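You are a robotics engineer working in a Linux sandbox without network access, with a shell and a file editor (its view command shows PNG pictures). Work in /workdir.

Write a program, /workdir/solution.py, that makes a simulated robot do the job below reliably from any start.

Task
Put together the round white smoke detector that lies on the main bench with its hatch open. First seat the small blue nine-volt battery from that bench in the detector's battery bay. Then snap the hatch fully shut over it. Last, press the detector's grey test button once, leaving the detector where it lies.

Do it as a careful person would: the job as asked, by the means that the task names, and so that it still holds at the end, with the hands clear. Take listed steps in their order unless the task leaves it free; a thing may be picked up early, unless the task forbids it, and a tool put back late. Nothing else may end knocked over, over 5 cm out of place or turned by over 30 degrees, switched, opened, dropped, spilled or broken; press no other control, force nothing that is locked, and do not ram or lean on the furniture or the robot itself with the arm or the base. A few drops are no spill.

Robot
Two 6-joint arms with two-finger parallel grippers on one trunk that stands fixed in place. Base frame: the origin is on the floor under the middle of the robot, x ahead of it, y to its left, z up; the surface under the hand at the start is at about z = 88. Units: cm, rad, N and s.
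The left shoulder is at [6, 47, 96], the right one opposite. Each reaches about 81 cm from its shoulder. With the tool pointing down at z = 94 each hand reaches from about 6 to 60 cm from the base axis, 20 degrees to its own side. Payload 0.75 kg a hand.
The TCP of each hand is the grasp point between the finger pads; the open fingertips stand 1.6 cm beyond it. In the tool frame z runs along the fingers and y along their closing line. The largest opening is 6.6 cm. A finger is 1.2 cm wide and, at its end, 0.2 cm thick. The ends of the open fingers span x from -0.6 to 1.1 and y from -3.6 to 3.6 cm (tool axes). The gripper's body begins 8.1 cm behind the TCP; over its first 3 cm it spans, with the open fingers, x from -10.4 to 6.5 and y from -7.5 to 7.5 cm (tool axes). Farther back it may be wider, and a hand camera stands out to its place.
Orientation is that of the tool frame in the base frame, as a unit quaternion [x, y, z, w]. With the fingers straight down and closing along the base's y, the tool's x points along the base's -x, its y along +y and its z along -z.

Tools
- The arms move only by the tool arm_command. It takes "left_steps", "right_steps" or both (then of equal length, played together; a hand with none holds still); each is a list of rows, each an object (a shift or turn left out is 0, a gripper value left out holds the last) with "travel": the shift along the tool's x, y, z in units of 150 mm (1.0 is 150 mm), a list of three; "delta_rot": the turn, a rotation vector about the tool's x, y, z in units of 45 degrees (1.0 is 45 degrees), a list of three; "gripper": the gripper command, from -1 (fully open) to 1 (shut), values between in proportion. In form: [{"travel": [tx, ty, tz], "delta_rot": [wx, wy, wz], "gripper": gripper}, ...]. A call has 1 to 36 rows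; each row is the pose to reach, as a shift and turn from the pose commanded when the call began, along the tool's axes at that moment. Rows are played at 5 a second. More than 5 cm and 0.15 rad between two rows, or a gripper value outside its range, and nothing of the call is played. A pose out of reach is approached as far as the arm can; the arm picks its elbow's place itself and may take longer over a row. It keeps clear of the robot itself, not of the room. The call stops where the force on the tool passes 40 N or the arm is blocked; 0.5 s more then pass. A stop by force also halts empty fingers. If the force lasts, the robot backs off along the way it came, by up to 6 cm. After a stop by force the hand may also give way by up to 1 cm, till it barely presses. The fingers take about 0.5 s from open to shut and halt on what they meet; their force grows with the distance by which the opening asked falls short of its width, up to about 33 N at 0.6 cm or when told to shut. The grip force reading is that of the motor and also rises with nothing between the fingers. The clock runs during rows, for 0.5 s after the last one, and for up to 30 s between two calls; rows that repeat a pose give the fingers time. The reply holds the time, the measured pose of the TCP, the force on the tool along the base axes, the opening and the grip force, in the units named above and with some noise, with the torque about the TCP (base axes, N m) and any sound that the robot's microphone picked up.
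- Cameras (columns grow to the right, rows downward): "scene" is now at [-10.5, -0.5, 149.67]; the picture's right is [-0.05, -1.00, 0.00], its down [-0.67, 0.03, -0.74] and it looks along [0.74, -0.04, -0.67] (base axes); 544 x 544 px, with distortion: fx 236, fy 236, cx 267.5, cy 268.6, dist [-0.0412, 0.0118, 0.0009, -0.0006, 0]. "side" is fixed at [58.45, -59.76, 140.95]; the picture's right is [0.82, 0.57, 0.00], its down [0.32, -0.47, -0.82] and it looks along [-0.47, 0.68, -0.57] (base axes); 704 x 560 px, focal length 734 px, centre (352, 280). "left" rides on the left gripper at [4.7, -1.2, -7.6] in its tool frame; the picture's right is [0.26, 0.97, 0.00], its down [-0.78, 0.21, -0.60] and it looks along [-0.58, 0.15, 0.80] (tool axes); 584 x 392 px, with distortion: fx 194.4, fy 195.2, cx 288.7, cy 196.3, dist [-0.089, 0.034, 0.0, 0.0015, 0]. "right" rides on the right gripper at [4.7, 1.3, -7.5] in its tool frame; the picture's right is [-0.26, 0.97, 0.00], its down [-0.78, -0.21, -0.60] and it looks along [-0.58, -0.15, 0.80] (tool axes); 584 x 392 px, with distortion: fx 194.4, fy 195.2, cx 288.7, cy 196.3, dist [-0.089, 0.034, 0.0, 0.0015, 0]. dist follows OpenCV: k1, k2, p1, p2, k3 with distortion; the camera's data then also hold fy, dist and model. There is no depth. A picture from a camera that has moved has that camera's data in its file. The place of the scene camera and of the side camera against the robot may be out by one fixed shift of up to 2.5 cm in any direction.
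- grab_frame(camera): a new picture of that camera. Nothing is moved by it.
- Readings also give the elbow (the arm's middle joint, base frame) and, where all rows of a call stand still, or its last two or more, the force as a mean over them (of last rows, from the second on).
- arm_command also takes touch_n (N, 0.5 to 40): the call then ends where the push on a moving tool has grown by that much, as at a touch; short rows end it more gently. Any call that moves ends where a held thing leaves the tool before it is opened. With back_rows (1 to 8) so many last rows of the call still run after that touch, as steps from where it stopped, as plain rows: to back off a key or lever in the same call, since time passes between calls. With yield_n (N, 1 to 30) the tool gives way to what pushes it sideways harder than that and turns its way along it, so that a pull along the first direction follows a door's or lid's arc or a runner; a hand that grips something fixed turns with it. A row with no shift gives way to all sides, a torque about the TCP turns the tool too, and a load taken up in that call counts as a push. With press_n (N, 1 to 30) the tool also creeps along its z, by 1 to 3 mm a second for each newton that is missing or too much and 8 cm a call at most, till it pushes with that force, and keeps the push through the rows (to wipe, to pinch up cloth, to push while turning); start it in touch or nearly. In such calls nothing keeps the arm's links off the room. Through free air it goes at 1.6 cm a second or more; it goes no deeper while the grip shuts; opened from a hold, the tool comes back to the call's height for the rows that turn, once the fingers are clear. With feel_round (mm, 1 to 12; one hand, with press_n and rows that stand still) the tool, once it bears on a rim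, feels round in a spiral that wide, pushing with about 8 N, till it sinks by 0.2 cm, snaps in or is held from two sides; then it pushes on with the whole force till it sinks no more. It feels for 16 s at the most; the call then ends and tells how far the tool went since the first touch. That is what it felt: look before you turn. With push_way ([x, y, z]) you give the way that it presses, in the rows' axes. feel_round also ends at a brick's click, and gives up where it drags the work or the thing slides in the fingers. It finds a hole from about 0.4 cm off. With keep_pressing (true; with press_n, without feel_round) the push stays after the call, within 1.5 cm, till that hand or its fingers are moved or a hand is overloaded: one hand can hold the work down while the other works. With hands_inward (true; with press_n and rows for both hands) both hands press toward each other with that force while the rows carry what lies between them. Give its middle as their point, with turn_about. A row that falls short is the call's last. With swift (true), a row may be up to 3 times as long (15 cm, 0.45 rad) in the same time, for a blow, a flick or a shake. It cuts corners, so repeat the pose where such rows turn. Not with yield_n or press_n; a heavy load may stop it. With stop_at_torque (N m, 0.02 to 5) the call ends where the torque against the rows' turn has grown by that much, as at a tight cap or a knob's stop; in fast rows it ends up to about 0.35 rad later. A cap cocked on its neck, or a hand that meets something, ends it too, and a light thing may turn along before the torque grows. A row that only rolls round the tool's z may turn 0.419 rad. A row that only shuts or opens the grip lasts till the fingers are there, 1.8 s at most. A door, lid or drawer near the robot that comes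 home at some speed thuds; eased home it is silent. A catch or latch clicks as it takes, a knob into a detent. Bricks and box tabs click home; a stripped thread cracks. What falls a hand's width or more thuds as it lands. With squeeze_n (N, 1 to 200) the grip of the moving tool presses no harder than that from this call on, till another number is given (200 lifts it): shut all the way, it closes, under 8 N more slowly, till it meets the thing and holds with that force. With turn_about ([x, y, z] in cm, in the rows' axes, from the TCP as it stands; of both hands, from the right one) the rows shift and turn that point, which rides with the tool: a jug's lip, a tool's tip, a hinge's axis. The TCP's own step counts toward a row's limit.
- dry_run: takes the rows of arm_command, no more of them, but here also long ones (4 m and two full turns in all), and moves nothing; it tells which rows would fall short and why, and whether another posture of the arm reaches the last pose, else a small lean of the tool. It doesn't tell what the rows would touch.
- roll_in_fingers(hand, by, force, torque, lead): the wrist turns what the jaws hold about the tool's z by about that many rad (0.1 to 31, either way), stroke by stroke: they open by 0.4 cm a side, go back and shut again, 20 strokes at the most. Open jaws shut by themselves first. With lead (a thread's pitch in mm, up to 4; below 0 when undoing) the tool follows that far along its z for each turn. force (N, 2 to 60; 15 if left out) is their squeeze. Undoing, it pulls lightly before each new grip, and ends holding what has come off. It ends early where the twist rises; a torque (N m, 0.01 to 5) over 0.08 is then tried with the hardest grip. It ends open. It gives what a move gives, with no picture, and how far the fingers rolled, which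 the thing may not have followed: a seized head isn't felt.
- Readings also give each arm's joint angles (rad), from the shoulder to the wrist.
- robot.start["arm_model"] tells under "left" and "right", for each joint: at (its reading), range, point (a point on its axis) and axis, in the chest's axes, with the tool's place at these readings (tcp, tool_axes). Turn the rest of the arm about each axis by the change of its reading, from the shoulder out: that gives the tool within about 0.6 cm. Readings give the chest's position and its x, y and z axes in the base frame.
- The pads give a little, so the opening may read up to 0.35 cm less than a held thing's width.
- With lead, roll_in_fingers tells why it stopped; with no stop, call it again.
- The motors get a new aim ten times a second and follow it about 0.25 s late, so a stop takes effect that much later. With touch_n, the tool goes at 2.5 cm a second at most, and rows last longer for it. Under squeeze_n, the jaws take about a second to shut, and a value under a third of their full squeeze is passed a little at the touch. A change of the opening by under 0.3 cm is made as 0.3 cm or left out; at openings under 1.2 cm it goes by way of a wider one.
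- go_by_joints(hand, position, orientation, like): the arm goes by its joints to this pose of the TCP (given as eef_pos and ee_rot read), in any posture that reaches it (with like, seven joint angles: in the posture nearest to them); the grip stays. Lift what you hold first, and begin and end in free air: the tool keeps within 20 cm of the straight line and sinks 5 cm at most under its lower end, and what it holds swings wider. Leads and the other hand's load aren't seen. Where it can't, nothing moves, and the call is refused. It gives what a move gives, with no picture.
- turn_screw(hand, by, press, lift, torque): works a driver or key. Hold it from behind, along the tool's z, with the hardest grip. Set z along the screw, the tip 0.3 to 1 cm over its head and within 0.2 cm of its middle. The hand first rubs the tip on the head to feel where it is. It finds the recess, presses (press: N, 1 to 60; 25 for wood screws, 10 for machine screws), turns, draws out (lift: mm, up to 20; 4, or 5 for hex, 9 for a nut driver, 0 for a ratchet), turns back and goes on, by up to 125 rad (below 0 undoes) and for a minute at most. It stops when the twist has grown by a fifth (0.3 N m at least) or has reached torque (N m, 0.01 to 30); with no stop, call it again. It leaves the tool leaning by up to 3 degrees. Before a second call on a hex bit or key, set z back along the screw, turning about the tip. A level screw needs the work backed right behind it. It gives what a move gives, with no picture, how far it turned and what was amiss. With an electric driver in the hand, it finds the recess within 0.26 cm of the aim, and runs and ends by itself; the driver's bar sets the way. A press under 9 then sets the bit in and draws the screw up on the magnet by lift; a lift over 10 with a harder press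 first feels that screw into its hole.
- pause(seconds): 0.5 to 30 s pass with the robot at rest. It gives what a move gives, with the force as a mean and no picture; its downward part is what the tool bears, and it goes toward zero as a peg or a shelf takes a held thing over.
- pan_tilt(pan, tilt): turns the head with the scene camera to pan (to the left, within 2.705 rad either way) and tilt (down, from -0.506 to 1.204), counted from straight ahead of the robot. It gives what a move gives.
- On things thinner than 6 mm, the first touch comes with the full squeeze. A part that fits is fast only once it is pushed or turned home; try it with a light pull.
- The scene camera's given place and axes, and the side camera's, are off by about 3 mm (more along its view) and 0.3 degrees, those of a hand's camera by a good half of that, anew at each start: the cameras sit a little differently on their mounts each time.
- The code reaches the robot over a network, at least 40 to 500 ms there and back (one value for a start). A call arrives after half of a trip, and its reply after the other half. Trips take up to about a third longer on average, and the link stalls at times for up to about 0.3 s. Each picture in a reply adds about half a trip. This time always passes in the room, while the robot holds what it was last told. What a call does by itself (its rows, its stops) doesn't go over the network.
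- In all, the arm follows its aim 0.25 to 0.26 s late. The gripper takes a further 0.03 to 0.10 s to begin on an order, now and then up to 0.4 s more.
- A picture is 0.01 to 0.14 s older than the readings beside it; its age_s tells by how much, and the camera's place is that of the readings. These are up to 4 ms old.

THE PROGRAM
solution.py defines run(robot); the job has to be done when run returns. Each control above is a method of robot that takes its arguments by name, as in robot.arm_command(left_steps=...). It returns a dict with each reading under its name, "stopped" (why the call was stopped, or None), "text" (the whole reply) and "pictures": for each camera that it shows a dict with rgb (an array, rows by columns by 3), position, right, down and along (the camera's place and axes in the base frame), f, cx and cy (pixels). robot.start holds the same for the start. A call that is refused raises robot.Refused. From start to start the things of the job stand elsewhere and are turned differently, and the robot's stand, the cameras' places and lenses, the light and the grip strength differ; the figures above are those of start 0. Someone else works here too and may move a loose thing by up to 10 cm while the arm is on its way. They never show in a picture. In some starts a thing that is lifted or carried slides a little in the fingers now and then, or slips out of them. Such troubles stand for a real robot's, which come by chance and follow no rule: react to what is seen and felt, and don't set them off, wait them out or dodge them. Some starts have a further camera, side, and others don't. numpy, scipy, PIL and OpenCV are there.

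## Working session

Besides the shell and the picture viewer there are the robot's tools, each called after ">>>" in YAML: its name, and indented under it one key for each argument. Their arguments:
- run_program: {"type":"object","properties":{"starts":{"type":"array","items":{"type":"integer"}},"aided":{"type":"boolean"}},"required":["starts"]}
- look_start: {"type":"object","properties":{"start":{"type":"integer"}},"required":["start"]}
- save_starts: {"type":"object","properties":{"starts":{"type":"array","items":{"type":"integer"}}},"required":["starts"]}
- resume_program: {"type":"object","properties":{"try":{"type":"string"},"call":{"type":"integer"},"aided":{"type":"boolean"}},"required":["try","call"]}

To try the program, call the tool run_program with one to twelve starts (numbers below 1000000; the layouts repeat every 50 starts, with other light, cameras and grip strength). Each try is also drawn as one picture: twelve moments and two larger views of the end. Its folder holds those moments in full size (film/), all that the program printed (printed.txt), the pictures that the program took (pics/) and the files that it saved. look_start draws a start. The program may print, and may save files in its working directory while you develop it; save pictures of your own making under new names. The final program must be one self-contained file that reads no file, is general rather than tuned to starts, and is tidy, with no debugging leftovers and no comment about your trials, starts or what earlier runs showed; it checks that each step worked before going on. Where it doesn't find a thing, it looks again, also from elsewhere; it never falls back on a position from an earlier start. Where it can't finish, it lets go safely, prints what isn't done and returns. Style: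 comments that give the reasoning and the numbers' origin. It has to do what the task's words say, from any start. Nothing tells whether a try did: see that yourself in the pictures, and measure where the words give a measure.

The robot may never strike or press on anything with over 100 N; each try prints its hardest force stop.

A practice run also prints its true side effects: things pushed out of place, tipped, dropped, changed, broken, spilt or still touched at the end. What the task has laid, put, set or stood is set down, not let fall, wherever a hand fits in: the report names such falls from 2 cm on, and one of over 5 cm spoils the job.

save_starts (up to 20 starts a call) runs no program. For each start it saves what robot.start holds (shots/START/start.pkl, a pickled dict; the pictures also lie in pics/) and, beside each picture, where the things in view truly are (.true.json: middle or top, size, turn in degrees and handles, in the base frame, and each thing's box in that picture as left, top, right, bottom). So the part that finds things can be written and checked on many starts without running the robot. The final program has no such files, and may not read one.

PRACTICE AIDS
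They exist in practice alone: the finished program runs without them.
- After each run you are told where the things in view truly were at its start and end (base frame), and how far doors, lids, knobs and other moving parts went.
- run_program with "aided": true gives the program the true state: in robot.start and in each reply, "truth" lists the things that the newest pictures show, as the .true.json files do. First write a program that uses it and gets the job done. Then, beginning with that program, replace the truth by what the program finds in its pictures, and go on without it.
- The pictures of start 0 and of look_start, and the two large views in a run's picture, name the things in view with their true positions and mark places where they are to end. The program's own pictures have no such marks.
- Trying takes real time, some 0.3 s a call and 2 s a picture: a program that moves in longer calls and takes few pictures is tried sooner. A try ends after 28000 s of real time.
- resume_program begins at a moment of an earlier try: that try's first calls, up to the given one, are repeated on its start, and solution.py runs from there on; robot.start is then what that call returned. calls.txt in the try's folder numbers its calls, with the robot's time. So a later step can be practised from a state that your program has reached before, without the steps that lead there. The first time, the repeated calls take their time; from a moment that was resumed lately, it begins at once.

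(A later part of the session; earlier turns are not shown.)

View /workdir/runs/042_start288/film.png

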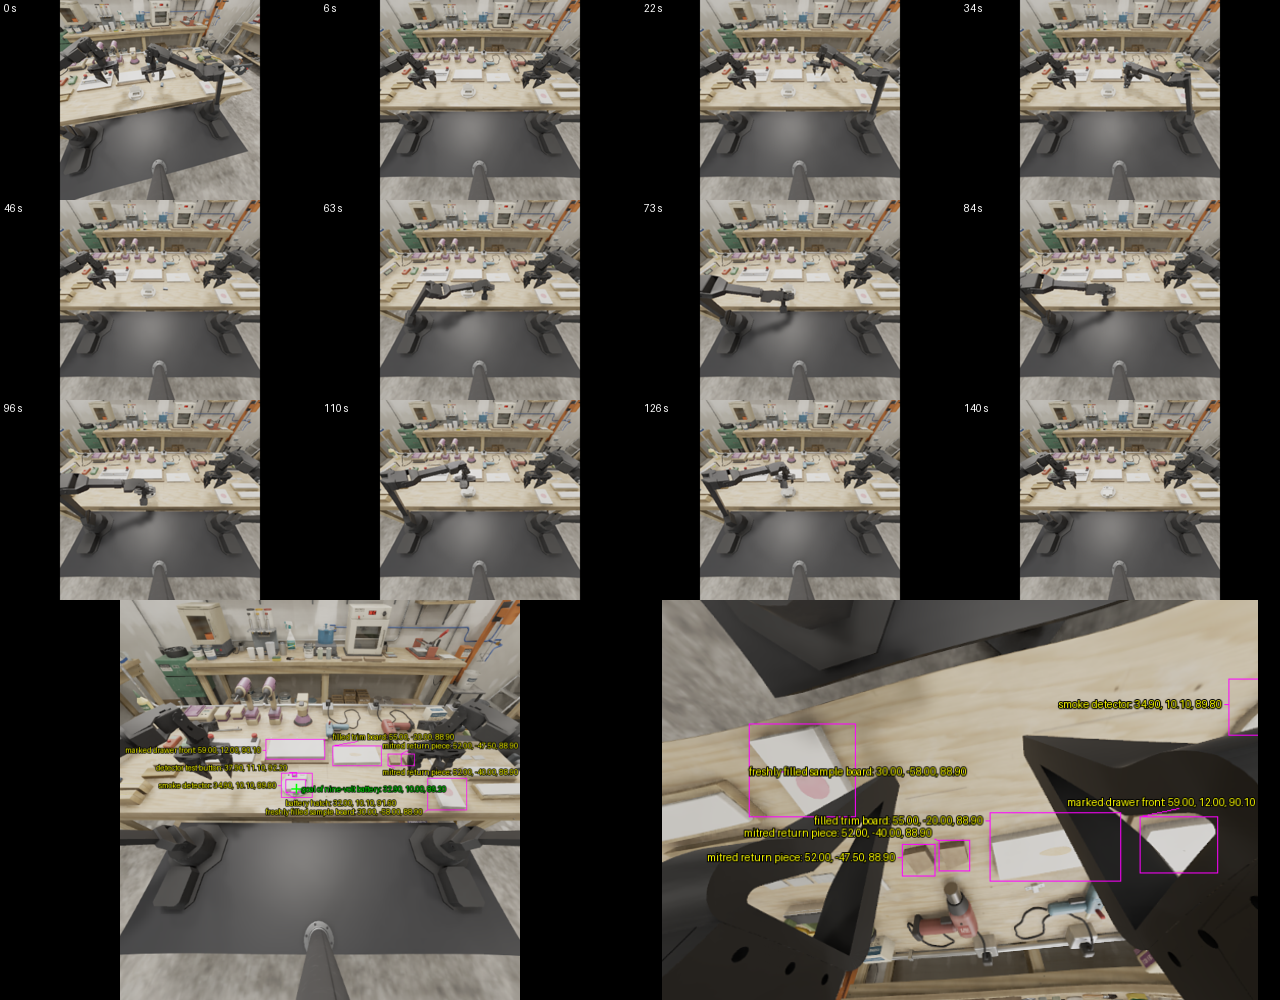

